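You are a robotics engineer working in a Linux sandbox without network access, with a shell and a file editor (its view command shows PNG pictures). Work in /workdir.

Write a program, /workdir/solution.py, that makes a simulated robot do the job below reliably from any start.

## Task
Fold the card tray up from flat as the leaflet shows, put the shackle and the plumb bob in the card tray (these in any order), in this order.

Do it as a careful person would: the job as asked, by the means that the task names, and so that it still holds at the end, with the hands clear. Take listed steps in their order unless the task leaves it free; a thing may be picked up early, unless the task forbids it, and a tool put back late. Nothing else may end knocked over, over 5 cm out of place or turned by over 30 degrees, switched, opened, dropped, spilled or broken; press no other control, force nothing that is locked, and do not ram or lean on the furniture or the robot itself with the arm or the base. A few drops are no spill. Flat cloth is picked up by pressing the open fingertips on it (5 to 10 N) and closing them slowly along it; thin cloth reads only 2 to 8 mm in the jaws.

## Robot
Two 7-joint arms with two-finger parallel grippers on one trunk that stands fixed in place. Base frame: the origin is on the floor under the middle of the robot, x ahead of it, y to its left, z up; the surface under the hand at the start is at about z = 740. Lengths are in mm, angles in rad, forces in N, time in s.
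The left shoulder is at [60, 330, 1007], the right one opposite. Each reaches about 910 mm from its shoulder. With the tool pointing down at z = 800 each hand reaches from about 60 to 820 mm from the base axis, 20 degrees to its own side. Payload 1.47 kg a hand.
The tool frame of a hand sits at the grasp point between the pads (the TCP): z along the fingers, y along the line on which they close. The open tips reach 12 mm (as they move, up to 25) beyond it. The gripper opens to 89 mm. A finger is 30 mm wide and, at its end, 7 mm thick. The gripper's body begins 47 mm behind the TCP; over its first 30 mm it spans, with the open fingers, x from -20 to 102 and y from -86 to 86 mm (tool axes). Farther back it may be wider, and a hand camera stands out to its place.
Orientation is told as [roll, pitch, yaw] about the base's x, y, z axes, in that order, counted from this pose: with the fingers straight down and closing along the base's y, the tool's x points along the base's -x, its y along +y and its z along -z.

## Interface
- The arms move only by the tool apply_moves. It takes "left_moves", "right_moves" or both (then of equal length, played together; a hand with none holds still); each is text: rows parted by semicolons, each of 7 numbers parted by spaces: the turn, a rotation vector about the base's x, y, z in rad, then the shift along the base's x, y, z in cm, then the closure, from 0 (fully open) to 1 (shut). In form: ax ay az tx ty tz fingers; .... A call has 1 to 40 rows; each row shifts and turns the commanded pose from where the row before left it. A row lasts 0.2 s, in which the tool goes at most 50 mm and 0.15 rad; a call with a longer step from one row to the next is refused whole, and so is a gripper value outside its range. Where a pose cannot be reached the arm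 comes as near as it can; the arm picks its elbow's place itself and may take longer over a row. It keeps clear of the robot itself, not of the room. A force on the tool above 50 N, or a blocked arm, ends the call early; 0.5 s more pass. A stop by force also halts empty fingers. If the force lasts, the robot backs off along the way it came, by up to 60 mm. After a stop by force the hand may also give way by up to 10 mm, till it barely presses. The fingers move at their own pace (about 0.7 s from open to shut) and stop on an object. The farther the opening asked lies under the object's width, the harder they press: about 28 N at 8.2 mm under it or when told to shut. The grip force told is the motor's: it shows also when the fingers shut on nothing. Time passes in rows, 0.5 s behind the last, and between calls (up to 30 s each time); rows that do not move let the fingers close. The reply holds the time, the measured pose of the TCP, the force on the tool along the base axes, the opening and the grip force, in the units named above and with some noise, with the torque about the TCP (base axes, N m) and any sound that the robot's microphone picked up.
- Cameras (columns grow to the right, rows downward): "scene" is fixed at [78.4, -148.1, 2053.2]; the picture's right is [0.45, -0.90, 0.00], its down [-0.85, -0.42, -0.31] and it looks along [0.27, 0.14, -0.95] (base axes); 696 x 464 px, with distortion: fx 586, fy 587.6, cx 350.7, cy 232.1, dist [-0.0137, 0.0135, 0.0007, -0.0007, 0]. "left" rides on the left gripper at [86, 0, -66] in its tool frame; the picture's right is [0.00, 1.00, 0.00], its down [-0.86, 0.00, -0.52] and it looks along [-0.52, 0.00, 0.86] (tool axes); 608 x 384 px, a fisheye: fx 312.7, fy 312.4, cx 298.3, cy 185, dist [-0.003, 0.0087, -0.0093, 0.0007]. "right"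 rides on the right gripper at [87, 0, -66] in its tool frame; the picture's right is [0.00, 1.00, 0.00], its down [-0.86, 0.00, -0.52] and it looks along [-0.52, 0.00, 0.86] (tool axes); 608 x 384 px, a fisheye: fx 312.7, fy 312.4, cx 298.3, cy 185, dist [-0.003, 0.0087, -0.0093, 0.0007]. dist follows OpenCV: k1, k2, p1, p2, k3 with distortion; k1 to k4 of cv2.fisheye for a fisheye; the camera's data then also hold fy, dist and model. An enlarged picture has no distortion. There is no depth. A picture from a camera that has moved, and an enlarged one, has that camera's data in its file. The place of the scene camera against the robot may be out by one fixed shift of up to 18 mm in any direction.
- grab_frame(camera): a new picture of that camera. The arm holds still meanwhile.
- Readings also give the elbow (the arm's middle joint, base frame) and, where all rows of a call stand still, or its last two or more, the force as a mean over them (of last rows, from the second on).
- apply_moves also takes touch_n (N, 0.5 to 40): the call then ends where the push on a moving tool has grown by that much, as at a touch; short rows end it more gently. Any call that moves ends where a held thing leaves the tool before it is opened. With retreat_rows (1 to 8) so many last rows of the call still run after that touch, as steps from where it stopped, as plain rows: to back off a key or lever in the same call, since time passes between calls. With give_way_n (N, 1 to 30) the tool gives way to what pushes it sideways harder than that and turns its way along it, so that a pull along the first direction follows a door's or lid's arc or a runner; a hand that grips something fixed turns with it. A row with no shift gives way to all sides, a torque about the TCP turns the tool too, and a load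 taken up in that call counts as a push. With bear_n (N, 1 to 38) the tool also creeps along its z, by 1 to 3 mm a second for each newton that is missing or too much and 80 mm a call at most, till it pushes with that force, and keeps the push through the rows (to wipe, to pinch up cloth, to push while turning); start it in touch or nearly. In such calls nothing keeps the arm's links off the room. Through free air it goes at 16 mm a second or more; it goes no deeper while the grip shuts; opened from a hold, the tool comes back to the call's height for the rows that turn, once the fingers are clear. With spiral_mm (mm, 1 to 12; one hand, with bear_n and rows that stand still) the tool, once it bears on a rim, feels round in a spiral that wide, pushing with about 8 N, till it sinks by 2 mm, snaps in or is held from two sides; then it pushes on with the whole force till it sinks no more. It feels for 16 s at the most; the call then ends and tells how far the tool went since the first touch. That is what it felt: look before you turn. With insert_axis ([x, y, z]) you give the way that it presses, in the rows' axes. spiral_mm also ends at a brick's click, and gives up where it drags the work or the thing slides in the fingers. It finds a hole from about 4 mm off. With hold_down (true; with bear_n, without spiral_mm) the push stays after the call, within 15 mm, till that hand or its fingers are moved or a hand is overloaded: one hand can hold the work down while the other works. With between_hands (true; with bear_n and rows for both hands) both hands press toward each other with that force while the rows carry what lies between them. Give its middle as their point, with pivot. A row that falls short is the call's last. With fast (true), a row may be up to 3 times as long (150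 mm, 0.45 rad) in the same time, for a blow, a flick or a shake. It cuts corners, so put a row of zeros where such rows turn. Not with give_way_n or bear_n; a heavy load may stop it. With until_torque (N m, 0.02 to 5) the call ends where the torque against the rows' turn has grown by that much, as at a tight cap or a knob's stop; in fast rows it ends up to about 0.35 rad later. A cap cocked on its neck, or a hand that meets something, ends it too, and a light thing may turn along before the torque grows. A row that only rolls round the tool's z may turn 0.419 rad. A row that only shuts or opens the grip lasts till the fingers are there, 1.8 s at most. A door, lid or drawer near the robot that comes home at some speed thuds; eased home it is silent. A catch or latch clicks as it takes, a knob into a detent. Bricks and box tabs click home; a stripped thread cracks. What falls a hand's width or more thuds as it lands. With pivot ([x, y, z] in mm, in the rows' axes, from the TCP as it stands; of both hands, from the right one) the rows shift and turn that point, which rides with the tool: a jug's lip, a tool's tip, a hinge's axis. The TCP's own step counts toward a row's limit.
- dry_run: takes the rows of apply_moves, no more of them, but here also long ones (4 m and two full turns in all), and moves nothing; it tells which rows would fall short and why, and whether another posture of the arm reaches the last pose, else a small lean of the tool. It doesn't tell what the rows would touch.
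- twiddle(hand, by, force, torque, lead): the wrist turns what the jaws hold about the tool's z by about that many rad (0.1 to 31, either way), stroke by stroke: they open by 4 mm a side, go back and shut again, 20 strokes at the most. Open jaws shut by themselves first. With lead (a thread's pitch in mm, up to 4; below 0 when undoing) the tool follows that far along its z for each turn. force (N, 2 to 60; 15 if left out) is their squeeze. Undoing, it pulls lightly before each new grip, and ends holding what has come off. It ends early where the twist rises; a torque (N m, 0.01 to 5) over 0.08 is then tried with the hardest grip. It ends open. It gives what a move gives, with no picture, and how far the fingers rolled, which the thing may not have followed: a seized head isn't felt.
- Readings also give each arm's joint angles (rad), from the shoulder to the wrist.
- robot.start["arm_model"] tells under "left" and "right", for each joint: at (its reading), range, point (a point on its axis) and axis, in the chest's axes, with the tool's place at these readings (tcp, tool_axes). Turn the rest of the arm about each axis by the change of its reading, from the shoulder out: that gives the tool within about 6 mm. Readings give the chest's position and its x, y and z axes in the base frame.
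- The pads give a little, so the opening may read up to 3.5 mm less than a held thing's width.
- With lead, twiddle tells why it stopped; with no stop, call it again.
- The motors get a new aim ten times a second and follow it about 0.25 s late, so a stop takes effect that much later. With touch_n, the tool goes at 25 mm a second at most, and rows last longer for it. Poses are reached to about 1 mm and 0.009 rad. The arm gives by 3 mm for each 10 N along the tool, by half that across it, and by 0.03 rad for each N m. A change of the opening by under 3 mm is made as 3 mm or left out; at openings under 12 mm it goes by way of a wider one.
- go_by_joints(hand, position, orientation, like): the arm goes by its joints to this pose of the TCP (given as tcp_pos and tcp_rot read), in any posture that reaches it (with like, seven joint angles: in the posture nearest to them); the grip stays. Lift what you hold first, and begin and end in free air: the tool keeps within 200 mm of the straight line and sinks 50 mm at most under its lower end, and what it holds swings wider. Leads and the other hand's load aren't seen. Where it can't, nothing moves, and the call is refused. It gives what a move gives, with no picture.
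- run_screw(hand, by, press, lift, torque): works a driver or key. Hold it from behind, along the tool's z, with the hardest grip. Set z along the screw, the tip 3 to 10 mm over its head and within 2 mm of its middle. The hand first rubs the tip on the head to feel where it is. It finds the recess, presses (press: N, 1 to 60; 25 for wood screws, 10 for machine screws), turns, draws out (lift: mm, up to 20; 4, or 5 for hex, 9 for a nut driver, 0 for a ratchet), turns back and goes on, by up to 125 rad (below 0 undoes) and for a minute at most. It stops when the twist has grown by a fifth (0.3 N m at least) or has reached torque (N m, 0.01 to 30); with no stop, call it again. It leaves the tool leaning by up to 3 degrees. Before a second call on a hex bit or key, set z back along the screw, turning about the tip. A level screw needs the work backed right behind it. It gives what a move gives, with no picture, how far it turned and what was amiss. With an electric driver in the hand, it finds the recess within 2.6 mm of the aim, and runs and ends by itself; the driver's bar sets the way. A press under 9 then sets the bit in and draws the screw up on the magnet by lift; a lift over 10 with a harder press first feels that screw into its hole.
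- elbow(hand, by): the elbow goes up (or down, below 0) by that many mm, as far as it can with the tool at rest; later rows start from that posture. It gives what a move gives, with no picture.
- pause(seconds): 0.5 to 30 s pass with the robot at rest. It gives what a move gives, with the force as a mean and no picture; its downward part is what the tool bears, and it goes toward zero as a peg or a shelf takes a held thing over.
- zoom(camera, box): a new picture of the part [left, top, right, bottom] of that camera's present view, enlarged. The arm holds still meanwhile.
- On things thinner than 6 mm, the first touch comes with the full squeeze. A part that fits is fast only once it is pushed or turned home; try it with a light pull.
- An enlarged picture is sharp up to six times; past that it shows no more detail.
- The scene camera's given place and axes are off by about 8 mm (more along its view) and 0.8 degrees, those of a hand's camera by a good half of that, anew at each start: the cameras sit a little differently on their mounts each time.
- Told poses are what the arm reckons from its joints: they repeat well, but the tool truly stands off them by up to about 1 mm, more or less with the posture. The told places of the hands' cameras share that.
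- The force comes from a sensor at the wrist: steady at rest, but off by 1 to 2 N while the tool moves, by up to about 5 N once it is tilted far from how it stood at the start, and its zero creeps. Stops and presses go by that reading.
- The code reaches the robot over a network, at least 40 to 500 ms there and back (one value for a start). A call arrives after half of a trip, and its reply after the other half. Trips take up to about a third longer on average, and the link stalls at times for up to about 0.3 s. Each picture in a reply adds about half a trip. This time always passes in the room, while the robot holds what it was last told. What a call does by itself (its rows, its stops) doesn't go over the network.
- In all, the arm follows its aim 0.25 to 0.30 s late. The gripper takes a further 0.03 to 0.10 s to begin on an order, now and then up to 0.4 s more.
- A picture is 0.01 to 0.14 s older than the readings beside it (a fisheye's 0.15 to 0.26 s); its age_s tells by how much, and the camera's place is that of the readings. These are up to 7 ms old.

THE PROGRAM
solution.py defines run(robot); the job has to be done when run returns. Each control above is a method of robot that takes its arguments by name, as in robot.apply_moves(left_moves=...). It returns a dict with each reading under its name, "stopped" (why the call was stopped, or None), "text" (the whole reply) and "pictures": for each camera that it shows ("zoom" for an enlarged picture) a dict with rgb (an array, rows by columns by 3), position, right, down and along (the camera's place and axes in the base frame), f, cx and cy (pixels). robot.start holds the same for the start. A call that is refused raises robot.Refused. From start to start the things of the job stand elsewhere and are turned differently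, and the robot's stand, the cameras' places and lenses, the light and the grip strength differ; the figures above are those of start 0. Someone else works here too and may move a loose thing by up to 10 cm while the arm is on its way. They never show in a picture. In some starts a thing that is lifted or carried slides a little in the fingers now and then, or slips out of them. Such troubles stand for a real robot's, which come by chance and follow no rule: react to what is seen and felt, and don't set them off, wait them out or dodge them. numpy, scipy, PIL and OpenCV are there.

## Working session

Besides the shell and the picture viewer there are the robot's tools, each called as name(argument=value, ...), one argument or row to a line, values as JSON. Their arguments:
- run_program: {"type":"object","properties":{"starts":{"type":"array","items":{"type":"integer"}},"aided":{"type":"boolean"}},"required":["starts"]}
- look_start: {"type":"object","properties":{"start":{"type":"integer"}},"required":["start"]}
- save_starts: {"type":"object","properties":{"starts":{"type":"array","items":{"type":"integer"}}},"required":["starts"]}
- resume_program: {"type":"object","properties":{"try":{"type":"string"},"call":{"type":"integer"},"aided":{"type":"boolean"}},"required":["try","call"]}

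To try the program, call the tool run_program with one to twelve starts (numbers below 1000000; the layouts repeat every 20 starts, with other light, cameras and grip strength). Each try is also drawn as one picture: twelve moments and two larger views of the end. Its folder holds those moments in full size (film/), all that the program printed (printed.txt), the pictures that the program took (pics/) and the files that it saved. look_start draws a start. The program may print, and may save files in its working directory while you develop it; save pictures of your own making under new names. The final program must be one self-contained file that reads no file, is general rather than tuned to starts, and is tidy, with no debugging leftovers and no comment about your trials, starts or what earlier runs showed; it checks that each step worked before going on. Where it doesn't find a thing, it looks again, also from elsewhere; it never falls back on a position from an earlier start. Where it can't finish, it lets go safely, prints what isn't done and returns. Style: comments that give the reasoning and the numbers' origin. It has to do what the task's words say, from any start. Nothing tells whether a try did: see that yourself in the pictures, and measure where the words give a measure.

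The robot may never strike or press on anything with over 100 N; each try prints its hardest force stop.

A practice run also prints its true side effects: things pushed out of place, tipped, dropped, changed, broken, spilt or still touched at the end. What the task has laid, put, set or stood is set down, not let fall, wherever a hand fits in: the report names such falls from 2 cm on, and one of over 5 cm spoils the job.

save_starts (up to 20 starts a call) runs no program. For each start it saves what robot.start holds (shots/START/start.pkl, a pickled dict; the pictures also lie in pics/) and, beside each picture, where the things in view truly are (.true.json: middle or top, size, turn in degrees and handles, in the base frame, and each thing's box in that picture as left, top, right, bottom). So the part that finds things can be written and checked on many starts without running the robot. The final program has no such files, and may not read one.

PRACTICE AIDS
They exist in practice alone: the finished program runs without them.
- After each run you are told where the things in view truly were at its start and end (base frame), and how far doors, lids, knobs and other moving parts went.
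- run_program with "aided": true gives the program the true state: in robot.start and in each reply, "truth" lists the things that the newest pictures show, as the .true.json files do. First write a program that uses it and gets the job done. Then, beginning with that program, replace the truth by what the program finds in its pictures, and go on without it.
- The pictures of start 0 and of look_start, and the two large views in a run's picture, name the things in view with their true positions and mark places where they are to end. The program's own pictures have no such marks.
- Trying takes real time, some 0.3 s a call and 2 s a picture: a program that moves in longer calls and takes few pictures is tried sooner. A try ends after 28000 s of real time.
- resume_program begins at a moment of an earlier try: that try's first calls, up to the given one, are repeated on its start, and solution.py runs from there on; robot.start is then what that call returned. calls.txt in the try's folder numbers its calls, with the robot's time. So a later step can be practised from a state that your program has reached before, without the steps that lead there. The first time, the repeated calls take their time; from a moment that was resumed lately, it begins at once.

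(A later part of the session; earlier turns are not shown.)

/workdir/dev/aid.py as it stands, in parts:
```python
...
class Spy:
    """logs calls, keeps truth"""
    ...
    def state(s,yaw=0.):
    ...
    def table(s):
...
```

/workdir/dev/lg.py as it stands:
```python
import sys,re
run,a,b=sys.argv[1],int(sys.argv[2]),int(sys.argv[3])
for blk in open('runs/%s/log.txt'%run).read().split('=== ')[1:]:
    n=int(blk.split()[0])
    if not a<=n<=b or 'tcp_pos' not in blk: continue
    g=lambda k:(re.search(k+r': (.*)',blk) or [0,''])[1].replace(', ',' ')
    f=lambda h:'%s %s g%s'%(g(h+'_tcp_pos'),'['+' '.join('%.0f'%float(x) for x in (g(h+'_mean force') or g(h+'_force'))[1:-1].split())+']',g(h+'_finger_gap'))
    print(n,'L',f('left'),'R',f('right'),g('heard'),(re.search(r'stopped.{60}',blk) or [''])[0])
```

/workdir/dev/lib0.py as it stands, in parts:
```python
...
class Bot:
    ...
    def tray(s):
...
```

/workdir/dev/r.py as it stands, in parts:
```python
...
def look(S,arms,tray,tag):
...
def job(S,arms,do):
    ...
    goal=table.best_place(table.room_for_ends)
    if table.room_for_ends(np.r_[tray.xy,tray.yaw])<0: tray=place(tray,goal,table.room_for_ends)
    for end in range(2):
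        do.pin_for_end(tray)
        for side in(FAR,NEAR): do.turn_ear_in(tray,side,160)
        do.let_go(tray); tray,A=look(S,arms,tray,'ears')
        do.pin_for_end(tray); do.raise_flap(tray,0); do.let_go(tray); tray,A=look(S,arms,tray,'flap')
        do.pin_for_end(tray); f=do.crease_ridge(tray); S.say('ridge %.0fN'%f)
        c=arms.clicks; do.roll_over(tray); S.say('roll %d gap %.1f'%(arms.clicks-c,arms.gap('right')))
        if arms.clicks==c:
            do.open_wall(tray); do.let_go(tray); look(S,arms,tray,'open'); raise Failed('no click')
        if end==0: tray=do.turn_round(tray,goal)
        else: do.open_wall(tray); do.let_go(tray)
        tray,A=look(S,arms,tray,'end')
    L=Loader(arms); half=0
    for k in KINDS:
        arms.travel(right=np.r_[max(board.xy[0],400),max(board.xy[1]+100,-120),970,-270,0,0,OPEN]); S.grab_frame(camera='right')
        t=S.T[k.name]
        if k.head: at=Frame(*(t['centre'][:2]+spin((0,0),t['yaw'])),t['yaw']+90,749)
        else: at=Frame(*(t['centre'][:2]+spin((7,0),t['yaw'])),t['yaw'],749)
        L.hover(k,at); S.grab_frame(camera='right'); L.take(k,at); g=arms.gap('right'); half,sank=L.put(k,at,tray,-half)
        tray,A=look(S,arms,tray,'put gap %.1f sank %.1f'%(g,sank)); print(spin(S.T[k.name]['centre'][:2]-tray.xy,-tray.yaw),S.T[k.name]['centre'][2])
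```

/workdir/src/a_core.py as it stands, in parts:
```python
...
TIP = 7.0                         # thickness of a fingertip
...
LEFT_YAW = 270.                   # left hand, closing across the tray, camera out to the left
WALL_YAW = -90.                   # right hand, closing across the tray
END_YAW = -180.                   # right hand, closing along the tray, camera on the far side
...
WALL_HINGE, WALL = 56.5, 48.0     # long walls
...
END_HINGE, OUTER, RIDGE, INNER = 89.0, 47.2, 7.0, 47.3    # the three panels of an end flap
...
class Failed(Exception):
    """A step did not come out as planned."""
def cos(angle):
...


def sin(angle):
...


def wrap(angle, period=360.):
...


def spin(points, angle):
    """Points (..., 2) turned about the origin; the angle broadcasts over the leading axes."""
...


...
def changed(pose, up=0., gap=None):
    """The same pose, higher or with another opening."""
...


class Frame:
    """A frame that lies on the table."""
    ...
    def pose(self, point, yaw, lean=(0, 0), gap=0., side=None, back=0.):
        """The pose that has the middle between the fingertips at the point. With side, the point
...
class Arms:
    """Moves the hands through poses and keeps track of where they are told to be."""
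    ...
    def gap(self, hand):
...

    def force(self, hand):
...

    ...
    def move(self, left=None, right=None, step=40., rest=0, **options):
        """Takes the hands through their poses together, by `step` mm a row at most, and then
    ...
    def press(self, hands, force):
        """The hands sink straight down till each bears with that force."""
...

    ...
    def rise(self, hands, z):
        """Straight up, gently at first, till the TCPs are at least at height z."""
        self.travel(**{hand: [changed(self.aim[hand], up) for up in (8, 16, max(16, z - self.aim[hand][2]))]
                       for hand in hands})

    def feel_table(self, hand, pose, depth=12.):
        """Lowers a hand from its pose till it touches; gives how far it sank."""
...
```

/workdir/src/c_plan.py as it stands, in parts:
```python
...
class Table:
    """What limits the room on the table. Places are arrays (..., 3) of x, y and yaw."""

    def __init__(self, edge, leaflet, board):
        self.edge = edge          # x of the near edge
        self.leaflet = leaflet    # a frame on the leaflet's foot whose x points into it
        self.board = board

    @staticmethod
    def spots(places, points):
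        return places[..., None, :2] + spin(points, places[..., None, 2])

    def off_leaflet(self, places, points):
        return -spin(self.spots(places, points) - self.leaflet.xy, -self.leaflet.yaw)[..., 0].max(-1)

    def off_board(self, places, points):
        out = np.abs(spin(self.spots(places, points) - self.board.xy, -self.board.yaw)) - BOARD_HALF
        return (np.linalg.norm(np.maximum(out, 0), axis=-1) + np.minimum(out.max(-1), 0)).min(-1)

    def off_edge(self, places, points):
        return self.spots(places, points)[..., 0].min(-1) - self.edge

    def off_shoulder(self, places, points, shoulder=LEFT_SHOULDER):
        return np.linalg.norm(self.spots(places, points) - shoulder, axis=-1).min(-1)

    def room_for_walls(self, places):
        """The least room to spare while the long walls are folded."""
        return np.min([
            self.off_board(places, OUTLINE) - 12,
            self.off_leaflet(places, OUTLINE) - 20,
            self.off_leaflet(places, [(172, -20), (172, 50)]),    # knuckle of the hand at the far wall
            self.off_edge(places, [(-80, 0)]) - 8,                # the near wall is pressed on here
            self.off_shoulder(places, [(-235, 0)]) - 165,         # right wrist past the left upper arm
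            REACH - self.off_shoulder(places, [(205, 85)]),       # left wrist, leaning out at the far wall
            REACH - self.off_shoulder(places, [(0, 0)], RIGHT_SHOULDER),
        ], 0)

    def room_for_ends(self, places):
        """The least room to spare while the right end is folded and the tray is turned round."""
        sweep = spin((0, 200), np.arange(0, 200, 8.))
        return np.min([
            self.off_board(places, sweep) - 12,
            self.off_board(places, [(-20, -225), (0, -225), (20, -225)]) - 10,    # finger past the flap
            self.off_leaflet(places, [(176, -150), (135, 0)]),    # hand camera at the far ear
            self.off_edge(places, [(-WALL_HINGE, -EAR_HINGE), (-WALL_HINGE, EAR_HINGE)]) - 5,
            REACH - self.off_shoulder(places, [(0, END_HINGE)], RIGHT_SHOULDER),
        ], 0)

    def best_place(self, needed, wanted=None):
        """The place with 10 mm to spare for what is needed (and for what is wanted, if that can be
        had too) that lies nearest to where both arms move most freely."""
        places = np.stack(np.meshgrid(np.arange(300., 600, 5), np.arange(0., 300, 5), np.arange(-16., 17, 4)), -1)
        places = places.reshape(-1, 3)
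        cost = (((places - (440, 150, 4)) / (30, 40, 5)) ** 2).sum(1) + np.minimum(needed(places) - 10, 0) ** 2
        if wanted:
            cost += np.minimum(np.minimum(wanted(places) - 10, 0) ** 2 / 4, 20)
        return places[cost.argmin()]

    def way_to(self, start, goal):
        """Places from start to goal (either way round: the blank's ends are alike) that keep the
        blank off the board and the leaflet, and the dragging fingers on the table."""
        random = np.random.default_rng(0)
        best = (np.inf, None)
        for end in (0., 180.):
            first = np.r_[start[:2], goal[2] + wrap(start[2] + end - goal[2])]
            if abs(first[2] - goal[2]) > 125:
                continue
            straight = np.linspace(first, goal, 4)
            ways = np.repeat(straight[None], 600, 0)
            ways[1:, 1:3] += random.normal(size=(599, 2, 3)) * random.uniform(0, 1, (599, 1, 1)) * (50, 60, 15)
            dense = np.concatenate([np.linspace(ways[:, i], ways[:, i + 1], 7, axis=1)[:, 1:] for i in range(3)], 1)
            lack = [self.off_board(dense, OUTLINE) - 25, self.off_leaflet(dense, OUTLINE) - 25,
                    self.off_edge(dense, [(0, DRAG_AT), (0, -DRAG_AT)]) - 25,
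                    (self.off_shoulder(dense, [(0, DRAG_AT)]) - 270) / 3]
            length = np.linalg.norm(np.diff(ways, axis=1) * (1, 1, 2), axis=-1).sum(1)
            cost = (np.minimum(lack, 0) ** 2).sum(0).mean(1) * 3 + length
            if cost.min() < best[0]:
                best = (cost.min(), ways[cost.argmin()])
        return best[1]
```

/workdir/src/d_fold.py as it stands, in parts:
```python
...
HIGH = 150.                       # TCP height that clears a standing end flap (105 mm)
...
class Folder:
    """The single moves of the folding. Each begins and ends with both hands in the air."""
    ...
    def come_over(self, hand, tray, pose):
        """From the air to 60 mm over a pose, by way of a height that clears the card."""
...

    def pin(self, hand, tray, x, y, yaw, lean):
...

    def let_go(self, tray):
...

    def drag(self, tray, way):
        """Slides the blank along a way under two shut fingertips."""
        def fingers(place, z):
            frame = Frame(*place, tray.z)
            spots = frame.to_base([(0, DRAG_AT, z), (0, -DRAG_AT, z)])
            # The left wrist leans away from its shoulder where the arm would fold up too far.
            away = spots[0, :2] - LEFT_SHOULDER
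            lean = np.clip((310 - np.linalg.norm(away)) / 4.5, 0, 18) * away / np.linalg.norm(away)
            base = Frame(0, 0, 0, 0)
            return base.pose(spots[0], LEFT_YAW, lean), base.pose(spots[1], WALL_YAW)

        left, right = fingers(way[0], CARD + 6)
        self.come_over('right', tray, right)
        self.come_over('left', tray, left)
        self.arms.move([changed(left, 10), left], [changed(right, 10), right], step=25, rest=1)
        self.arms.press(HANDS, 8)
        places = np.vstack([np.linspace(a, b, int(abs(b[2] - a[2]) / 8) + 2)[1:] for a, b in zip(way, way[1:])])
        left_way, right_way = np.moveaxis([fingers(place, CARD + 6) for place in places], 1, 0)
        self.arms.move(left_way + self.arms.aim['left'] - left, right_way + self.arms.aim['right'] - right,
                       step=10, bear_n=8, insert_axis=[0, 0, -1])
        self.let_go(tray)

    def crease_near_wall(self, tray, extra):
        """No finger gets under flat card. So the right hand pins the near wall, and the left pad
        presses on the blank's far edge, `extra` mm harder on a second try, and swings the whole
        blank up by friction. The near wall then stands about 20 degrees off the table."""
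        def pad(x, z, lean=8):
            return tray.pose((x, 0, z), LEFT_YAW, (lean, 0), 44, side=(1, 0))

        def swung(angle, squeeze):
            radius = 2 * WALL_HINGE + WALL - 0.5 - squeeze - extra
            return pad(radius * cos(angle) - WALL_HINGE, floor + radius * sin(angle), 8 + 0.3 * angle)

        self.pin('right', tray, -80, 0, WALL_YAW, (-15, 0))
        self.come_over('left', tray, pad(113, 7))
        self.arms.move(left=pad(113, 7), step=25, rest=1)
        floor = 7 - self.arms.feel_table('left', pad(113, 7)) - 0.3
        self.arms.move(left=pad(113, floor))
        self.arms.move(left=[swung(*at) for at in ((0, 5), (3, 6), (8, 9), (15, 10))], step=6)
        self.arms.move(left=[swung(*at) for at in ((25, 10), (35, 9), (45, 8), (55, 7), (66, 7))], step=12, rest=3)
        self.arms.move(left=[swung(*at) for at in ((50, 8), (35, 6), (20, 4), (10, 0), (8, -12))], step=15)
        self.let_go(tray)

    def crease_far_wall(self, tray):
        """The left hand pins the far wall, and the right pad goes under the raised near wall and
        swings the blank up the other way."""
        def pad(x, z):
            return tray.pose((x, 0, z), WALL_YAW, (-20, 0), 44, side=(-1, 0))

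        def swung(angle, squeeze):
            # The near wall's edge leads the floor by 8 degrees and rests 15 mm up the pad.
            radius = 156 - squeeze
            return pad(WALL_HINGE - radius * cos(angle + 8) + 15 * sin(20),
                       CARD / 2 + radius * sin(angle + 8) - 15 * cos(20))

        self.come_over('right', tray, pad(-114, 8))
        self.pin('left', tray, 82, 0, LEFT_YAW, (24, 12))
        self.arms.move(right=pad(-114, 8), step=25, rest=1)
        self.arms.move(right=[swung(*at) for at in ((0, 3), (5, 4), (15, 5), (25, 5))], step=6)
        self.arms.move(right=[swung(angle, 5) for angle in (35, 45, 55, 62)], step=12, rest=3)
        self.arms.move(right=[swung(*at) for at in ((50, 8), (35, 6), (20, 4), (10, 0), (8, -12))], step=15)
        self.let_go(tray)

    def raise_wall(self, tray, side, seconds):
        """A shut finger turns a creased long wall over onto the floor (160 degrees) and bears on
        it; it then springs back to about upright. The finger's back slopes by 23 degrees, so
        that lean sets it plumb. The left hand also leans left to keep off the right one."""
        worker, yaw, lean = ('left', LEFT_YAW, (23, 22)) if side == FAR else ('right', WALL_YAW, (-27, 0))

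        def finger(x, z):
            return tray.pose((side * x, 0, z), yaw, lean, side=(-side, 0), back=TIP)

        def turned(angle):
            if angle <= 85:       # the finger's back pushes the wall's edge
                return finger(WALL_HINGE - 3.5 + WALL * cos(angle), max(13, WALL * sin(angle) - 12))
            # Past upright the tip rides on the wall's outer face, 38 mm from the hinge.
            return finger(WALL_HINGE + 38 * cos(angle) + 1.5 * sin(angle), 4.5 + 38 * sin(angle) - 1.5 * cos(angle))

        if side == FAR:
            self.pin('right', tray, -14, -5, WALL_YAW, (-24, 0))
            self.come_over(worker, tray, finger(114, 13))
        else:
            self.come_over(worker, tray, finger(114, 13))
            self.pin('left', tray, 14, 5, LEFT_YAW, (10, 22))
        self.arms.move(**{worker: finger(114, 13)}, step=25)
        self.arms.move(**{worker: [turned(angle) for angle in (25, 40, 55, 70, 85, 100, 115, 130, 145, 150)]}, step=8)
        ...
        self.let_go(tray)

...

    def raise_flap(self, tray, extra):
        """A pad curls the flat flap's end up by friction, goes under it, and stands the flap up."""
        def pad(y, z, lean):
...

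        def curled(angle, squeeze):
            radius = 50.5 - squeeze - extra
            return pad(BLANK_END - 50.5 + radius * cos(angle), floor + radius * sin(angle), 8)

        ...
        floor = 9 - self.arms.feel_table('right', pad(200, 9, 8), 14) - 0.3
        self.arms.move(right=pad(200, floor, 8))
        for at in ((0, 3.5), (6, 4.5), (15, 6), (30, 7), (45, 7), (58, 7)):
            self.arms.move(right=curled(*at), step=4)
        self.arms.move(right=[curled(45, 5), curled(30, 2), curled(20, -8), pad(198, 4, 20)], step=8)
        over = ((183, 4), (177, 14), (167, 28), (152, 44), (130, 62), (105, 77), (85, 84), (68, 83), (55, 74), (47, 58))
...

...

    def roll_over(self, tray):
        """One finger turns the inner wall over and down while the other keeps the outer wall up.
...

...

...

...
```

```bash
cd /workdir; python3 dev/lg.py 035_start3 133 146 | cut -c 1-150; echo; python3 dev/lg.py 035_start15 144 153| cut -c 1-150; echo; python3 dev/lg.py 035_start15 173 186| cut -c 1-150; echo; python3 dev/lg.py 031_start12 143 153| cut -c 1-150; echo; python3 dev/lg.py 035_start5 22 24; grep -A14 '^=== 24 ' runs/035_start5/log.txt | grep -E 'joint|rot'
```

```text
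133 L [502.8 193.4 768.9] [-1 -1 22] g0.0 R [498.6 -31.1 837.1] [-1 -0 0] g44.4  
134 L [502.8 193.4 768.9] [-1 -0 22] g0.0 R [499.3 -31.8 775.5] [-1 -1 0] g44.4  
135 L [502.6 193.6 769.4] [-1 0 3] g0.0 R [499.3 -31.1 767.5] [-1 -1 1] g44.4  stopped in row 5 (right hand): the force on the tool changed by as 
136 L [503.2 193.4 768.9] [-7 1 17] g0.0 R [499.0 -31.3 767.7] [-1 -1 0] g44.4  
137 L [503.0 193.5 768.9] [-4 -0 19] g0.0 R [499.0 -31.3 767.7] [-1 -1 0] g44.4  
138 L [503.0 193.4 768.8] [-4 1 22] g0.0 R [499.0 -31.3 767.7] [-1 -1 0] g44.4  
139 L [502.8 193.4 768.8] [-1 -1 22] g0.0 R [499.0 -31.3 767.7] [-1 -1 1] g44.4  
140 L [502.8 193.4 768.8] [-1 -0 22] g0.0 R [499.0 -31.3 767.7] [-2 -0 2] g44.4  
141 L [502.8 193.4 768.8] [-1 -1 22] g0.0 R [498.6 -19.6 767.6] [-2 -2 3] g44.7  
142 L [502.8 193.4 768.8] [-1 -0 22] g0.0 R [498.5 -18.4 771.8] [-1 -2 0] g44.4  
143 L [502.8 193.4 768.8] [-2 -0 22] g0.0 R [498.8 -15.1 778.5] [-1 -1 0] g44.4  
144 L [502.8 193.4 768.8] [-1 -0 22] g0.0 R [498.7 -9.9 789.0] [-1 -1 1] g44.4  
145 L [502.8 193.5 768.8] [-1 -1 22] g0.0 R [499.4 -2.6 798.2] [-1 -0 1] g44.4  
146 L [502.8 193.5 768.8] [-1 -1 22] g0.0 R [499.1 4.9 804.4] [-1 -0 0] g44.4  

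144 L [391.4 215.5 769.4] [-7 1 19] g0.0 R [398.8 -8.6 767.4] [-0 0 0] g44.4  
145 L [391.3 215.5 769.4] [-5 -1 22] g0.0 R [398.8 -8.7 767.4] [-0 0 0] g44.4  
146 L [391.1 215.5 769.3] [-3 1 23] g0.0 R [398.9 -8.6 767.4] [-0 0 0] g44.4  
147 L [391.2 215.5 769.3] [-3 1 23] g0.0 R [399.0 -9.7 767.4] [1 1 2] g44.4  
148 L [391.2 215.5 769.3] [-3 1 23] g0.0 R [397.9 1.7 767.4] [0 -1 3] g44.8  
149 L [391.2 215.5 769.3] [-3 1 23] g0.0 R [397.9 2.4 770.2] [0 -2 0] g44.8  
150 L [391.2 215.5 769.3] [-3 1 23] g0.0 R [398.0 3.7 776.9] [0 -5 0] g45.2  
151 L [391.2 215.5 769.3] [-2 1 22] g0.0 R [397.8 7.1 786.4] [-1 -8 2] g46.0  
152 L [391.2 215.5 769.3] [-2 1 22] g0.0 R [397.7 14.0 796.9] [-2 -9 5] g46.4  
153 L [391.2 215.6 769.3] [-2 1 22] g0.0 R [397.3 23.7 805.7] [-3 -8 8] g46.0  

173 L [390.0 216.3 769.3] [-1 1 24] g0.0 R [397.3 -13.5 827.5] [1 1 0] g40.0  
174 L [390.1 216.3 769.3] [-1 0 24] g0.0 R [394.1 92.3 813.6] [-0 0 2] g40.0  
175 L [390.1 216.4 769.3] [-1 1 24] g0.0 R [393.9 95.9 776.0] [-0 1 3] g26.4  
176 L [389.9 216.7 770.2] [0 0 -0] g0.0 R [393.3 93.9 776.1] [-0 1 1] g26.0  stopped in row 3 (right hand): the held thing left the tool; the co
177 L [390.1 216.5 769.4] [-8 0 22] g0.0 R [393.2 94.0 776.1] [1 -0 0] g26.0  
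178 L [389.9 216.5 769.4] [-5 1 22] g0.0 R [393.2 94.0 776.1] [1 -1 0] g26.0  
179 L [389.8 216.5 769.4] [-4 -1 25] g0.0 R [393.2 94.1 776.1] [1 -1 0] g26.0  
180 L [389.7 216.5 769.4] [-0 1 23] g0.0 R [393.2 94.1 776.1] [1 -1 0] g26.0  
181 L [389.7 216.5 769.4] [-0 1 23] g0.0 R [393.2 94.3 776.1] [-2 -1 0] g26.4  
182 L [389.7 216.5 769.6] [-1 0 24] g0.0 R [393.1 93.0 778.0] [0 3 -4] g23.6  
183 L [389.9 216.3 770.1] [-1 0 25] g0.0 R [393.5 90.9 781.5] [-0 4 -5] g19.6  
184 L [390.0 216.3 770.6] [-2 0 26] g0.0 R [393.5 89.1 785.3] [0 4 -6] g15.2  
185 L [389.6 216.3 770.9] [-2 0 28] g0.0 R [393.5 87.2 788.9] [0 5 -7] g10.8  
186 L [389.7 216.1 769.0] [0 0 22] g0.0 R [393.8 86.1 780.0] [-3 -3 6] g10.4  

143 L [378.5 238.4 769.4] [-7 -1 22] g0.0 R [405.9 118.6 813.6] [-0 -0 1] g39.9  
144 L [378.6 238.4 769.4] [-8 -0 24] g0.0 R [405.3 121.8 775.2] [-0 1 2] g28.5  
145 L [378.6 238.4 769.4] [-7 -0 24] g0.0 R [405.5 120.5 775.5] [-1 2 -0] g25.8  
146 L [378.9 237.9 769.4] [-8 -1 24] g0.0 R [405.1 119.6 776.3] [1 6 -4] g23.6  
147 L [379.4 237.6 769.4] [-7 -1 23] g0.0 R [406.0 116.3 780.8] [1 2 -1] g17.5  stopped in row 4 (right hand): the held thing left the tool; the co
148 L [379.4 237.6 769.4] [-7 -1 24] g0.0 R [405.2 116.2 781.6] [1 3 -3] g17.1  
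149 L [379.5 237.5 769.8] [-7 -2 24] g0.0 R [405.5 115.0 784.1] [2 5 -6] g14.8  
150 L [379.6 237.6 770.1] [-8 -2 26] g0.0 R [405.3 113.1 787.4] [2 5 -6] g10.3  
151 L [379.7 237.4 769.4] [-7 -1 26] g0.0 R [405.7 112.2 787.8] [-2 0 -2] g9.5  stopped in row 2 (right hand): the held thing left the tool; the co
152 L [379.8 237.4 769.4] [-7 -1 26] g0.0 R [408.2 113.0 779.9] [-1 -1 5] g9.5 click click 
153 L [379.8 237.4 769.4] [-7 -1 26] g0.0 R [408.2 112.9 779.7] [-1 -1 5] g9.5  

22 L [282.2 157.8 774.1] [0 0 0] g0.0 R [507.9 142.8 774.0] [0 0 -1] g0.0  
23 L [282.6 157.7 767.9] [-1 1 5] g0.0 R [508.0 143.1 766.9] [-1 -1 2] g0.0  
24 L [386.7 269.3 767.1] [-1 -0 2] g0.0 R [476.3 57.9 767.4] [-0 -0 0] g0.0  stopped in row 21 (left hand): the force on the tool passed its lim
left_tcp_rot: [-0.002, -0.002, -1.573]
left_joint angles: [-0.405, 0.002, 0.586, 2.742, 0.002, 0.4, 1.751]
right_tcp_rot: [0.012, 0.009, -1.572]
```

```bash
cd /workdir; cat > dev/x.py <<'E'
def run(robot):
    S=Spy(robot); arms=Arms(S); do=Folder(arms)
    arms.aim['left'][6]=0; arms.aim['right'][6]=9; arms.aim['left'][3]%=360; arms.aim['right'][3]=wrap(arms.aim['right'][3]+180)-180
    def mv(tag,up,gap,**k):
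        arms.move(right=changed(arms.aim['right'],up,gap),step=2,rest=3,**k); T=S.T
        print(tag,arms.clicks,'gap',arms.gap('right'),'grip',arms.reading['right_grip_force'],arms.force('right'),arms.reading['right_tcp_pos'],[T['card tray left '+n]['now'] for n in('outer wall','wall top','inner wall') if 'card tray left '+n in T])
    mv('top',0,9); mv('sink',-15,9); mv('sq5',0,5); mv('down',-3,5); mv('sq0',0,0); mv('down',-3,0); mv('up',6,0)
E
./mk src/a_core.py src/c_plan.py src/d_fold.py src/e_load.py dev/aid.py dev/x.py
```

```text
(no output)
```

resume_program(
  try="035_start15",
  call=185,
  aided=true,
)

```text
start 15: the program ran to its end; ended at 415 s after 7 calls; force stops 0; side effects: card tray is still touched; card tray left side is still touched; card tray left inner is still touched; picture: runs/036_start15/film.png
truly, at the start (base frame, mm): card tray middle [419.0, 111.0, 741.0], turned 74.0 degrees; shackle middle [475.0, -142.0, 759.0], turned -2.0 degrees; card tray inside top [415.0, 112.0, 743.0], turned 74.0 degrees; plumb bob middle [472.0, -251.0, 761.0], turned 78.0 degrees; goods board middle [474.0, -196.0, 744.0], turned -2.0 degrees; card tray right outer wall middle [450.0, 219.0, 741.0], turned to 0.0 degrees (shut 90.0, open 0.0); card tray front wall middle [496.0, 89.0, 741.0], turned to -0.0 degrees (shut 90.0, open 0.0); card tray right wall top middle [457.0, 245.0, 741.0], turned to -0.0 degrees (shut 90.0, open 0.0); card tray right front ear middle [525.0, 194.0, 741.0], turned to -0.0 degrees (shut 90.0, open 0.0); card tray back wall middle [341.0, 133.0, 741.0], turned to -0.0 degrees (shut 90.0, open 0.0); card tray right back ear middle [373.0, 238.0, 741.0], turned to -0.0 degrees (shut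 90.0, open 0.0); card tray right inner wall middle [465.0, 271.0, 741.0], turned to -0.0 degrees (shut 90.0, open 0.0); card tray left outer wall middle [387.0, 3.0, 741.0], turned to 0.0 degrees (shut 90.0, open 0.0); card tray left front ear middle [464.0, -16.0, 741.0], turned to -0.0 degrees (shut 90.0, open 0.0); card tray left back ear middle [312.0, 28.0, 741.0], turned to 0.0 degrees (shut 90.0, open 0.0); card tray left wall top middle [380.0, -23.0, 741.0], turned to -0.0 degrees (shut 90.0, open 0.0)
truly, at the end (base frame, mm): card tray middle [392.0, 171.0, 741.0], turned 92.0 degrees; shackle middle [475.0, -142.0, 759.0], turned -2.0 degrees; card tray inside top [388.0, 171.0, 743.0], turned 92.0 degrees; plumb bob middle [472.0, -251.0, 761.0], turned 78.0 degrees; card tray left wall top middle [395.0, 86.0, 790.0], turned to 74.4 degrees (shut 90.0, open 0.0); card tray left inner wall middle [395.0, 89.0, 768.0], turned to 105.8 degrees (shut 90.0, open 0.0); card tray left outer wall middle [395.0, 82.0, 766.0], turned to 90.0 degrees (shut 90.0, open 0.0); card tray left back ear middle [362.0, 84.0, 765.0], turned to 89.6 degrees (shut 90.0, open 0.0); card tray left front ear middle [428.0, 87.0, 765.0], turned to 89.6 degrees (shut 90.0, open 0.0); card tray right outer wall middle [388.0, 283.0, 742.0], turned to 1.1 degrees (shut 90.0, open 0.0); card tray back wall middle [334.0, 169.0, 766.0], turned to 87.3 degrees (shut 90.0, open 0.0); card tray front wall middle [449.0, 173.0, 766.0], turned to 88.3 degrees (shut 90.0, open 0.0); card tray right back ear middle [313.0, 270.0, 763.0], turned to -44.8 degrees (shut 90.0, open 0.0); card tray right front ear middle [462.0, 276.0, 764.0], turned to -43.4 degrees (shut 90.0, open 0.0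); card tray right wall top middle [387.0, 310.0, 742.0], turned to 0.1 degrees (shut 90.0, open 0.0); card tray right inner wall middle [386.0, 337.0, 743.0], turned to -0.0 degrees (shut 90.0, open 0.0)
truly, parts that move: card tray right outer wall turns from 90 (shut) to 0 (open) degrees: 0 at the start, 0 to 3.1 on the way, 1.1 at the end; card tray front wall turns from 90 (shut) to 0 (open) degrees: -0 at the start, -0 to 160 on the way, 88.3 at the end; card tray right wall top turns from 90 (shut) to 0 (open) degrees: -0 at the start, -0 to 0.1 on the way, 0.1 at the end; card tray right front ear turns from 90 (shut) to 0 (open) degrees: -0 at the start, -76.5 to 0.1 on the way, -43.4 at the end; card tray back wall turns from 90 (shut) to 0 (open) degrees: -0 at the start, -0 to 160.5 on the way, 87.3 at the end; card tray right back ear turns from 90 (shut) to 0 (open) degrees: -0 at the start, -78.6 to 0.1 on the way, -44.8 at the end; card tray right inner wall turns from 90 (shut) to 0 (open) degrees: -0 at the start, -0 to -0 on the way, -0 at the end; card tray left outer wall turns from 90 (shut) to 0 (open) degrees: 0 at the start, -0.1 to 91.3 on the way, 90 at the end
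top 0 gap 10.8 grip 6.4 [ 0.3  4.8 -7. ] [393.7, 87.3, 788.9] [89.7, 69.6, 108.3]
sink 0 gap 10.4 grip 6.1 [-3.3 -2.5  6.3] [393.8, 86.1, 779.8] [89.8, 69.6, 108.7]
sq5 0 gap 9.2 grip 12.8 [-3.5 -3.2  6.8] [393.9, 85.6, 779.7] [89.9, 71.7, 108.4]
down 0 gap 9.2 grip 12.5 [-5.1 -6.4 12.6] [393.9, 85.7, 779.5] [90.0, 73.3, 106.9]
sq0 0 gap 9.2 grip 28.4 [-5.2 -6.5 12.8] [393.9, 85.8, 779.4] [90.1, 73.7, 106.6]
down 0 gap 9.2 grip 28.2 [-7.4 -7.9 18.1] [394.0, 85.9, 779.4] [90.2, 73.8, 106.5]
up 0 gap 9.2 grip 27.8 [-3.3 -4.2  7. ] [393.9, 85.8, 779.2] [90.0, 74.4, 105.9]
```

```bash
cd /workdir; cat > dev/x.py <<'E'
def run(robot):
    S=Spy(robot); arms=Arms(S); do=Folder(arms)
    arms.aim['left'][6]=0; arms.aim['right'][6]=9; arms.aim['left'][3]%=360; arms.aim['right'][3]=wrap(arms.aim['right'][3]+180)-180
    def say(tag):
        T=S.T; print(tag,arms.clicks,'gap',arms.gap('right'),arms.force('right'),arms.reading['right_tcp_pos'],[T['card tray left '+n]['now'] for n in('outer wall','wall top','inner wall') if 'card tray left '+n in T])
    def mv(tag,up,gap,**k):
        arms.move(right=changed(arms.aim['right'],up,gap),step=2,rest=3,**k); say(tag)
    mv('sink',-15,9); tray,A=S.state()
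    arms.move(right=changed(arms.aim['right'],gap=34),rest=3); arms.rise(['right'],740+90); say('open')
    p=tray.pose((0,-84.5,60),END_YAW); arms.move(right=changed(p,15),rest=4); arms.move(right=p,step=8,rest=1)
    for f in(4,8,12,16,22,30):
        arms.press(['right'],f); say('press %d'%f)
        if arms.clicks: break
    arms.rise(['right'],740+100); say('off')
E
./mk src/a_core.py src/c_plan.py src/d_fold.py src/e_load.py dev/aid.py dev/x.py
```

```text
(no output)
```

resume_program(
  try="035_start15",
  call=185,
  aided=true,
)

```text
start 15: the program ran to its end; ended at 421 s after 12 calls; force stops 0; side effects: card tray is still touched; picture: runs/037_start15/film.png
truly, at the start (base frame, mm): card tray middle [419.0, 111.0, 741.0], turned 74.0 degrees; shackle middle [475.0, -142.0, 759.0], turned -2.0 degrees; card tray inside top [415.0, 112.0, 743.0], turned 74.0 degrees; plumb bob middle [472.0, -251.0, 761.0], turned 78.0 degrees; goods board middle [474.0, -196.0, 744.0], turned -2.0 degrees; card tray right outer wall middle [450.0, 219.0, 741.0], turned to 0.0 degrees (shut 90.0, open 0.0); card tray front wall middle [496.0, 89.0, 741.0], turned to -0.0 degrees (shut 90.0, open 0.0); card tray right wall top middle [457.0, 245.0, 741.0], turned to -0.0 degrees (shut 90.0, open 0.0); card tray right front ear middle [525.0, 194.0, 741.0], turned to -0.0 degrees (shut 90.0, open 0.0); card tray back wall middle [341.0, 133.0, 741.0], turned to -0.0 degrees (shut 90.0, open 0.0); card tray right back ear middle [373.0, 238.0, 741.0], turned to -0.0 degrees (shut 90.0, open 0.0); card tray right inner wall middle [465.0, 271.0, 741.0], turned to -0.0 degrees (shut 90.0, open 0.0); card tray left outer wall middle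 [387.0, 3.0, 741.0], turned to 0.0 degrees (shut 90.0, open 0.0); card tray left front ear middle [464.0, -16.0, 741.0], turned to -0.0 degrees (shut 90.0, open 0.0); card tray left back ear middle [312.0, 28.0, 741.0], turned to 0.0 degrees (shut 90.0, open 0.0); card tray left wall top middle [380.0, -23.0, 741.0], turned to -0.0 degrees (shut 90.0, open 0.0)
truly, at the end (base frame, mm): card tray middle [392.0, 171.0, 741.0], turned 92.0 degrees; shackle middle [475.0, -142.0, 759.0], turned -2.0 degrees; card tray inside top [388.0, 171.0, 743.0], turned 92.0 degrees; card tray left wall top middle [395.0, 86.0, 791.0], turned to 69.8 degrees (shut 90.0, open 0.0); card tray left inner wall middle [395.0, 90.0, 768.0], turned to 108.1 degrees (shut 90.0, open 0.0); card tray left outer wall middle [395.0, 82.0, 766.0], turned to 89.7 degrees (shut 90.0, open 0.0); card tray left front ear middle [428.0, 87.0, 765.0], turned to 89.5 degrees (shut 90.0, open 0.0); card tray right outer wall middle [388.0, 283.0, 742.0], turned to 1.1 degrees (shut 90.0, open 0.0); card tray back wall middle [334.0, 169.0, 766.0], turned to 87.6 degrees (shut 90.0, open 0.0); card tray front wall middle [449.0, 173.0, 766.0], turned to 88.3 degrees (shut 90.0, open 0.0); card tray right back ear middle [313.0, 270.0, 763.0], turned to -44.8 degrees (shut 90.0, open 0.0); card tray right front ear middle [462.0, 276.0, 764.0], turned to -43.4 degrees (shut 90.0, open 0.0); card tray right wall top middle [387.0, 310.0, 742.0], turned to 0.1 degrees (shut 90.0, open 0.0); card tray right inner wall middle [386.0, 337.0, 743.0], turned to -0.0 degrees (shut 90.0, open 0.0); goods board middle [474.0, -196.0, 744.0], turned -2.0 degrees; leaflet middle [734.0, 119.0, 873.0], turned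 -110.0 degrees
truly, parts that move: card tray right outer wall turns from 90 (shut) to 0 (open) degrees: 0 at the start, 0 to 3.1 on the way, 1.1 at the end; card tray front wall turns from 90 (shut) to 0 (open) degrees: -0 at the start, -0 to 88.3 on the way, 88.3 at the end; card tray right wall top turns from 90 (shut) to 0 (open) degrees: -0 at the start, -0 to 0.1 on the way, 0.1 at the end; card tray right front ear turns from 90 (shut) to 0 (open) degrees: -0 at the start, -43.4 to -0 on the way, -43.4 at the end; card tray back wall turns from 90 (shut) to 0 (open) degrees: -0 at the start, -0 to 87.6 on the way, 87.6 at the end; card tray right back ear turns from 90 (shut) to 0 (open) degrees: -0 at the start, -44.8 to -0 on the way, -44.8 at the end; card tray right inner wall turns from 90 (shut) to 0 (open) degrees: -0 at the start, -0 to -0 on the way, -0 at the end; card tray left outer wall turns from 90 (shut) to 0 (open) degrees: 0 at the start, 0 to 90.7 on the way, 89.7 at the end
sink 0 gap 10.4 [-3.1 -2.7  6.4] [393.8, 86.2, 779.7] [89.8, 69.6, 108.5]
open 0 gap 34.0 [-0.1  0.3  0.2] [393.6, 85.8, 831.6] [89.7, 69.7, 108.5]
press 4 0 gap 0.0 [-0.1  0.5  0.1] [394.6, 86.5, 819.9] [89.7, 69.7, 108.4]
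press 8 0 gap 0.0 [-1.3 -1.   5. ] [395.3, 87.3, 817.0] [89.8, 69.7, 108.3]
press 12 0 gap 0.0 [-3.4 -3.5 11.5] [395.3, 88.1, 817.0] [90.5, 68.7, 109.2]
press 16 0 gap 0.0 [-3.6 -3.4 14.5] [395.3, 88.0, 817.0] [90.5, 68.7, 109.2]
press 22 0 gap 0.0 [-5.7 -6.  21.1] [395.3, 88.2, 816.8] [90.6, 68.7, 109.2]
press 30 0 gap 0.0 [-8.5 -9.6 28.9] [395.4, 88.3, 816.7] [90.7, 68.6, 109.3]
off 0 gap 0.0 [-0.1  0.4  0.2] [395.0, 87.0, 822.3] [89.7, 69.8, 108.1]
```

```bash
cd /workdir; python3 - <<'E'
s=open('dev/x.py').read()
a=s.index("    mv('sink'")
s=s[:a]+'''    mv('sq',0,5.5)
    for i in range(6):
        mv('sink',-3.5,5.5)
        if arms.clicks: break
    tray,A=S.state()
    arms.move(right=changed(arms.aim['right'],gap=34),rest=3); arms.rise(['right'],740+90); say('open')
    p=tray.pose((0,-84.5,58),END_YAW); arms.move(right=changed(p,15),rest=4); arms.move(right=p,step=8,rest=1)
    for f in(8,12,16,22,30):
        arms.press(['right'],f); say('press %d'%f)
    arms.rise(['right'],740+100); say('off')
'''
open('dev/x.py','w').write(s)
E
./mk src/a_core.py src/c_plan.py src/d_fold.py src/e_load.py dev/aid.py dev/x.py
```

```text
(no output)
```

resume_program(
  try="035_start15",
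  call=185,
  aided=true,
)

```text
start 15: the program ran to its end; ended at 429 s after 17 calls; force stops 0; side effects: card tray is still touched; picture: runs/038_start15/film.png
truly, at the start (base frame, mm): card tray middle [419.0, 111.0, 741.0], turned 74.0 degrees; shackle middle [475.0, -142.0, 759.0], turned -2.0 degrees; card tray inside top [415.0, 112.0, 743.0], turned 74.0 degrees; plumb bob middle [472.0, -251.0, 761.0], turned 78.0 degrees; goods board middle [474.0, -196.0, 744.0], turned -2.0 degrees; card tray right outer wall middle [450.0, 219.0, 741.0], turned to 0.0 degrees (shut 90.0, open 0.0); card tray front wall middle [496.0, 89.0, 741.0], turned to -0.0 degrees (shut 90.0, open 0.0); card tray right wall top middle [457.0, 245.0, 741.0], turned to -0.0 degrees (shut 90.0, open 0.0); card tray right front ear middle [525.0, 194.0, 741.0], turned to -0.0 degrees (shut 90.0, open 0.0); card tray back wall middle [341.0, 133.0, 741.0], turned to -0.0 degrees (shut 90.0, open 0.0); card tray right back ear middle [373.0, 238.0, 741.0], turned to -0.0 degrees (shut 90.0, open 0.0); card tray right inner wall middle [465.0, 271.0, 741.0], turned to -0.0 degrees (shut 90.0, open 0.0); card tray left outer wall middle [387.0, 3.0, 741.0], turned to 0.0 degrees (shut 90.0, open 0.0); card tray left front ear middle [464.0, -16.0, 741.0], turned to -0.0 degrees (shut 90.0, open 0.0); card tray left back ear middle [312.0, 28.0, 741.0], turned to 0.0 degrees (shut 90.0, open 0.0); card tray left wall top middle [380.0, -23.0, 741.0], turned to -0.0 degrees (shut 90.0, open 0.0)
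truly, at the end (base frame, mm): card tray middle [392.0, 171.0, 741.0], turned 92.0 degrees; shackle middle [475.0, -142.0, 759.0], turned -2.0 degrees; card tray inside top [388.0, 171.0, 743.0], turned 92.0 degrees; card tray left wall top middle [395.0, 85.0, 789.0], turned to 92.5 degrees (shut 90.0, open 0.0); card tray left inner wall middle [395.0, 89.0, 766.0], turned to 86.7 degrees (shut 90.0, open 0.0); card tray left outer wall middle [395.0, 82.0, 766.0], turned to 89.4 degrees (shut 90.0, open 0.0); card tray left front ear middle [428.0, 87.0, 765.0], turned to 89.5 degrees (shut 90.0, open 0.0); card tray right outer wall middle [388.0, 283.0, 742.0], turned to 1.1 degrees (shut 90.0, open 0.0); card tray back wall middle [335.0, 169.0, 766.0], turned to 88.2 degrees (shut 90.0, open 0.0); card tray front wall middle [449.0, 173.0, 766.0], turned to 88.3 degrees (shut 90.0, open 0.0); card tray right back ear middle [314.0, 270.0, 764.0], turned to -44.8 degrees (shut 90.0, open 0.0); card tray right front ear middle [462.0, 276.0, 764.0], turned to -43.4 degrees (shut 90.0, open 0.0); card tray right wall top middle [387.0, 310.0, 742.0], turned to 0.1 degrees (shut 90.0, open 0.0); card tray right inner wall middle [386.0, 337.0, 743.0], turned to -0.0 degrees (shut 90.0, open 0.0); goods board middle [474.0, -196.0, 744.0], turned -2.0 degrees; leaflet middle [734.0, 119.0, 873.0], turned -110.0 degrees
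truly, parts that move: card tray right outer wall turns from 90 (shut) to 0 (open) degrees: 0 at the start, 0 to 3.1 on the way, 1.1 at the end; card tray front wall turns from 90 (shut) to 0 (open) degrees: -0 at the start, -0 to 88.3 on the way, 88.3 at the end; card tray right wall top turns from 90 (shut) to 0 (open) degrees: -0 at the start, -0 to 0.1 on the way, 0.1 at the end; card tray right front ear turns from 90 (shut) to 0 (open) degrees: -0 at the start, -43.4 to -0 on the way, -43.4 at the end; card tray back wall turns from 90 (shut) to 0 (open) degrees: -0 at the start, -0 to 88.2 on the way, 88.2 at the end; card tray right back ear turns from 90 (shut) to 0 (open) degrees: -0 at the start, -44.8 to -0 on the way, -44.8 at the end; card tray right inner wall turns from 90 (shut) to 0 (open) degrees: -0 at the start, -0 to -0 on the way, -0 at the end; card tray left outer wall turns from 90 (shut) to 0 (open) degrees: 0 at the start, 0 to 90.7 on the way, 89.4 at the end
sq 0 gap 10.4 [ 0.7  5.3 -7.7] [393.6, 87.3, 788.4] [89.8, 69.5, 109.1]
sink 0 gap 9.6 [ 0.9  4.  -7.5] [393.2, 86.3, 784.7] [89.9, 70.0, 110.0]
sink 0 gap 9.2 [-1.5 -0.  -5.4] [393.9, 86.1, 782.3] [89.9, 70.2, 109.8]
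sink 0 gap 9.2 [ 0.3 -1.6 -2.4] [393.7, 85.7, 779.8] [89.9, 71.1, 109.0]
sink 0 gap 9.2 [-1.7 -4.9  4.6] [393.7, 85.8, 779.8] [90.0, 71.1, 109.0]
sink 0 gap 9.2 [-4.1 -7.9 11.7] [393.7, 86.0, 779.5] [90.4, 73.2, 107.1]
sink 2 gap 9.2 [-5.3 -8.1 15.1] [394.3, 85.9, 778.0] [90.2, 80.3, 100.2]
open 2 gap 33.6 [-0.   0.5  0.2] [394.1, 86.4, 831.9] [89.5, 80.3, 98.7]
press 8 2 gap 0.0 [-0.7  0.3  2.5] [394.3, 87.4, 815.9] [90.4, 80.3, 98.7]
press 12 2 gap 0.0 [-3.3 -2.2 10.9] [394.4, 87.6, 815.6] [90.6, 81.7, 97.5]
press 16 2 gap 0.0 [-4.8 -3.9 14.8] [394.6, 87.6, 815.4] [90.6, 85.6, 94.8]
press 22 2 gap 0.0 [-6.7 -6.4 20.2] [394.6, 87.8, 814.9] [90.7, 90.6, 89.7]
press 30 2 gap 0.0 [-8.4 -8.1 27.6] [395.0, 88.6, 814.5] [90.7, 93.6, 86.6]
off 2 gap 0.0 [-0.1  0.4  0.2] [394.8, 86.2, 823.1] [89.4, 92.5, 86.7]
```

```bash
cd /workdir; python3 - <<'E'
s=open('src/d_fold.py').read()
def rep(a,b,n=1):
    global s
    assert a in s,a
    s=s.replace(a,b,n)
rep('''        self.arms.move(left_way + self.arms.aim['left'] - left, right_way + self.arms.aim['right'] - right,
                       step=10, bear_n=8, insert_axis=[0, 0, -1])
''','''        # Aiming 1.5 mm deeper still keeps the tips on the card whichever way the arms bend.
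        self.arms.move(left_way + changed(self.arms.aim['left'], -1.5) - left,
                       right_way + changed(self.arms.aim['right'], -1.5) - right, step=10, rest=1)
''')
a=s.index('    def crease_near_wall('); b=s.index('    def crease_far_wall(')
s=s[:a]+'''    def bite(self, hand, pose_at, outward, force):
        """Slides a pad that rests on the table against the card's edge till it bears with that
        force. Gives how much farther in than planned that is; the pad gives about 1 mm for each N."""
        idle, extra = self.arms.force(hand)[:2], 0.
        for _ in range(5):
            self.arms.move(**{hand: pose_at(extra)}, step=4, rest=3)
            lack = force - (self.arms.force(hand)[:2] - idle) @ outward
            if abs(lack) < 1:
                break
            extra += np.clip(0.9 * lack, -2, 3)
        if lack > force / 2:
            raise Failed('the pad did not meet the edge of the card')
        return extra

    def crease_near_wall(self, tray, harder):
        """No finger gets under flat card. So the right hand pins the near wall, and the left pad
        presses on the blank's far edge and swings the whole blank up by friction. The near wall
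        then stands about 20 degrees off the table."""
        def pad(x, z, lean=8):
            return tray.pose((x, 0, z), LEFT_YAW, (lean, 0), 44, side=(1, 0))

        def swung(angle, squeeze):
            radius = 2 * WALL_HINGE + WALL - 0.5 - squeeze
            return pad(radius * cos(angle) - WALL_HINGE, floor + radius * sin(angle), 8 + 0.3 * angle)

        arms = self.arms
        self.pin('right', tray, -80, 0, WALL_YAW, (-15, 0))
        self.come_over('left', tray, pad(113, 7))
        arms.move(left=pad(113, 7), step=25, rest=1)
        floor = 7 - arms.feel_table('left', pad(113, 7)) - 0.3
        extra = self.bite('left', lambda more: swung(0, 5 + more), spin((1, 0), tray.yaw), 5 + harder)
        arms.move(left=[swung(angle, by + extra) for angle, by in ((3, 6), (8, 9), (15, 10))], step=6)
        arms.move(left=[swung(angle, by + extra) for angle, by in ((25, 10), (35, 9), (45, 8), (55, 7), (66, 7))],
                  step=12, rest=3)
        arms.move(left=[swung(*at) for at in ((50, 8), (35, 6), (20, 4), (10, 0), (8, -12))], step=15)
        self.let_go(tray)

'''+s[b:]
rep("('right', WALL_YAW, (-27, 0))","('right', WALL_YAW, (-27, -14))")
rep("that lean sets it plumb. The left hand also leans left to keep off the right one.","that lean sets it plumb. Each hand also leans to its own side to keep off the other arm.")
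rep("def raise_flap(self, tray, extra):","def raise_flap(self, tray, harder):")
rep("radius = 50.5 - squeeze - extra","radius = 50.5 - squeeze")
rep('''        self.arms.move(right=pad(200, floor, 8))
        for at in ((0, 3.5), (6, 4.5), (15, 6), (30, 7), (45, 7), (58, 7)):
            self.arms.move(right=curled(*at), step=4)
''','''        extra = self.bite('right', lambda more: curled(0, 3.5 + more), spin((0, -1), tray.yaw), 4.5 + harder)
        for angle, by in ((6, 4.5), (15, 6), (30, 7), (45, 7), (58, 7)):
            self.arms.move(right=curled(angle, by + extra), step=4)
''')
a=s.index('    def roll_over(')
s=s[:a]+'''    @staticmethod
    def astride(tray, y, z, lean, gap):
        """The right hand astride the right end wall, its outer pad at y."""
        return tray.pose((0, -y, z), END_YAW, (0, -lean), gap, side=(0, -1))

    def roll_over(self, tray):
        """One finger turns the inner wall over and down while the other keeps the outer wall up."""
        def inner(y, z, lean):
            return tray.pose((0, -y, z), END_YAW, (0, -lean), 40, side=(0, 1), back=TIP)

        self.arms.move(right=inner(150, 80, 30), rest=2)
        over = ((115, 80, 30), (90, 82, 30), (68, 78, 30), (55, 70, 26), (47, 57, 15))
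        self.arms.move(right=[inner(*at) for at in over], step=8)
        down = ((92, 38, 8, 38), (91, 28, 4, 34), (91, 10, 0, 28))
        self.arms.move(right=[self.astride(tray, *at) for at in down], step=5, rest=1)

    def straddle(self, tray):
        """From the air to where roll_over ends, for an end wall that stays folded by itself."""
        self.come_over('right', tray, self.astride(tray, 96, 10, 0, 34))
        self.arms.move(right=[self.astride(tray, *at) for at in ((96, 24, 0, 34), (93, 10, 0, 28))], step=8, rest=1)

    def latch(self, tray):
        """The hand rises as it shuts, so the pad lifts the tabs over the floor instead of wedging
        them. Sinking again with a light grip it draws them into the slots. Tells if they clicked."""
        arms, before = self.arms, self.arms.clicks
        for y, z, gap in ((91, 11, 25), (91, 14, 21), (91, 18, 17), (91, 22, 13), (90.5, 26, 9), (90.5, 27, 5.5)):
            arms.move(right=self.astride(tray, y, z, 0, gap), step=1.5, rest=2)
        idle = 0.
        for z in (16, 12, 8, 5, 2, -1, -4):       # the last of these only bend the arm
            arms.move(right=self.astride(tray, 90.5, z, 0, 5.5), step=2, rest=2)
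            if arms.clicks > before or arms.force('right')[2] > 28:
                break
        arms.move(right=self.astride(tray, 90.5, 14, 0, 5.5), step=4)
        self.leave_wall(tray, 90)
        return arms.clicks > before

    def square_ridge(self, tray):
        """The tabs click with the ridge still 10 degrees up; shut fingers press it level."""
        pose = tray.pose((0, -END_HINGE + 4.5, 58), END_YAW)
        self.arms.move(right=changed(pose, 15), rest=4)
        self.arms.move(right=pose, step=8, rest=1)
        for force in (10, 17, 24):
            self.arms.press(['right'], force)

    def turn_round(self, tray, place):
        """Lifts the tray a little by its finished right end wall and sets it down at the place with
        that end to the left."""
        arms = self.arms
        self.straddle(tray)
        arms.move(right=self.astride(tray, 90.5, 12, 0, 16), step=2, rest=2)
        grip = self.astride(tray, 88, 12, 0, 5)
        arms.move(right=grip, step=2, rest=4)
        if not 6 < arms.gap('right') < 14:
            raise Failed('the fingers did not close on the end wall')
        held_at = spin(grip[:2] - tray.xy, -tray.yaw)
        way = np.linspace(np.r_[tray.xy, tray.yaw], place + (0, 0, 180), 25)
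        poses = [np.r_[at[:2] + spin(held_at, at[2]), grip[2] + 10, grip[3] + at[2] - tray.yaw, grip[4:]] for at in way]
        arms.move(right=poses[0], step=5)
        arms.move(right=poses, rest=2)
        arms.move(right=changed(poses[-1], -10), step=3, rest=1)
        self.leave_wall(tray, HIGH)

    def leave_wall(self, tray, height):
        self.arms.move(right=changed(self.arms.aim['right'], gap=34), rest=3)
        self.arms.rise(['right'], tray.z + height)


'''
rep("        idle = 0.\n","")
open('src/d_fold.py','w').write(s)
s=open('src/a_core.py').read()
rep('''        """Straight up, gently at first, till the TCPs are at least at height z."""
''','''        """Straight up, gently at first, till the TCPs are at least at height z."""
        if self.leaning in hands:     # first the arm unbends, or the finger would drag the card
            hand = self.leaning
            self.move(**{hand: np.r_[self.reading[hand + '_tcp_pos'], self.aim[hand][3:]]}, step=4)
''')
open('src/a_core.py','w').write(s)
s=open('src/c_plan.py').read()
rep("self.off_shoulder(places, [(-235, 0)]) - 165,         # right wrist past the left upper arm","self.off_shoulder(places, [(-187, 0), (-235, -65)]) - 190,    # right wrist past the left arm")
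open('src/c_plan.py','w').write(s)
s=open('dev/r.py').read()
a=s.index("        c=arms.clicks; do.roll_over"); b=s.index("    L=Loader")
s=s[:a]+'''        do.roll_over(tray); ok=do.latch(tray); S.say('latch %d'%ok)
        if not ok: do.straddle(tray); ok=do.latch(tray); S.say('latch %d'%ok)
        do.square_ridge(tray); do.let_go(tray); tray,A=look(S,arms,tray,'end')
        if not ok: raise Failed('no click')
        if end==0: do.turn_round(tray,goal); tray,A=look(S,arms,Frame(*goal,740),'turned')
'''+s[b:]
open('dev/r.py','w').write(s)
E
./mk src/a_core.py src/c_plan.py src/d_fold.py src/e_load.py dev/aid.py dev/edges.py dev/r.py
```

```text
(no output)
```

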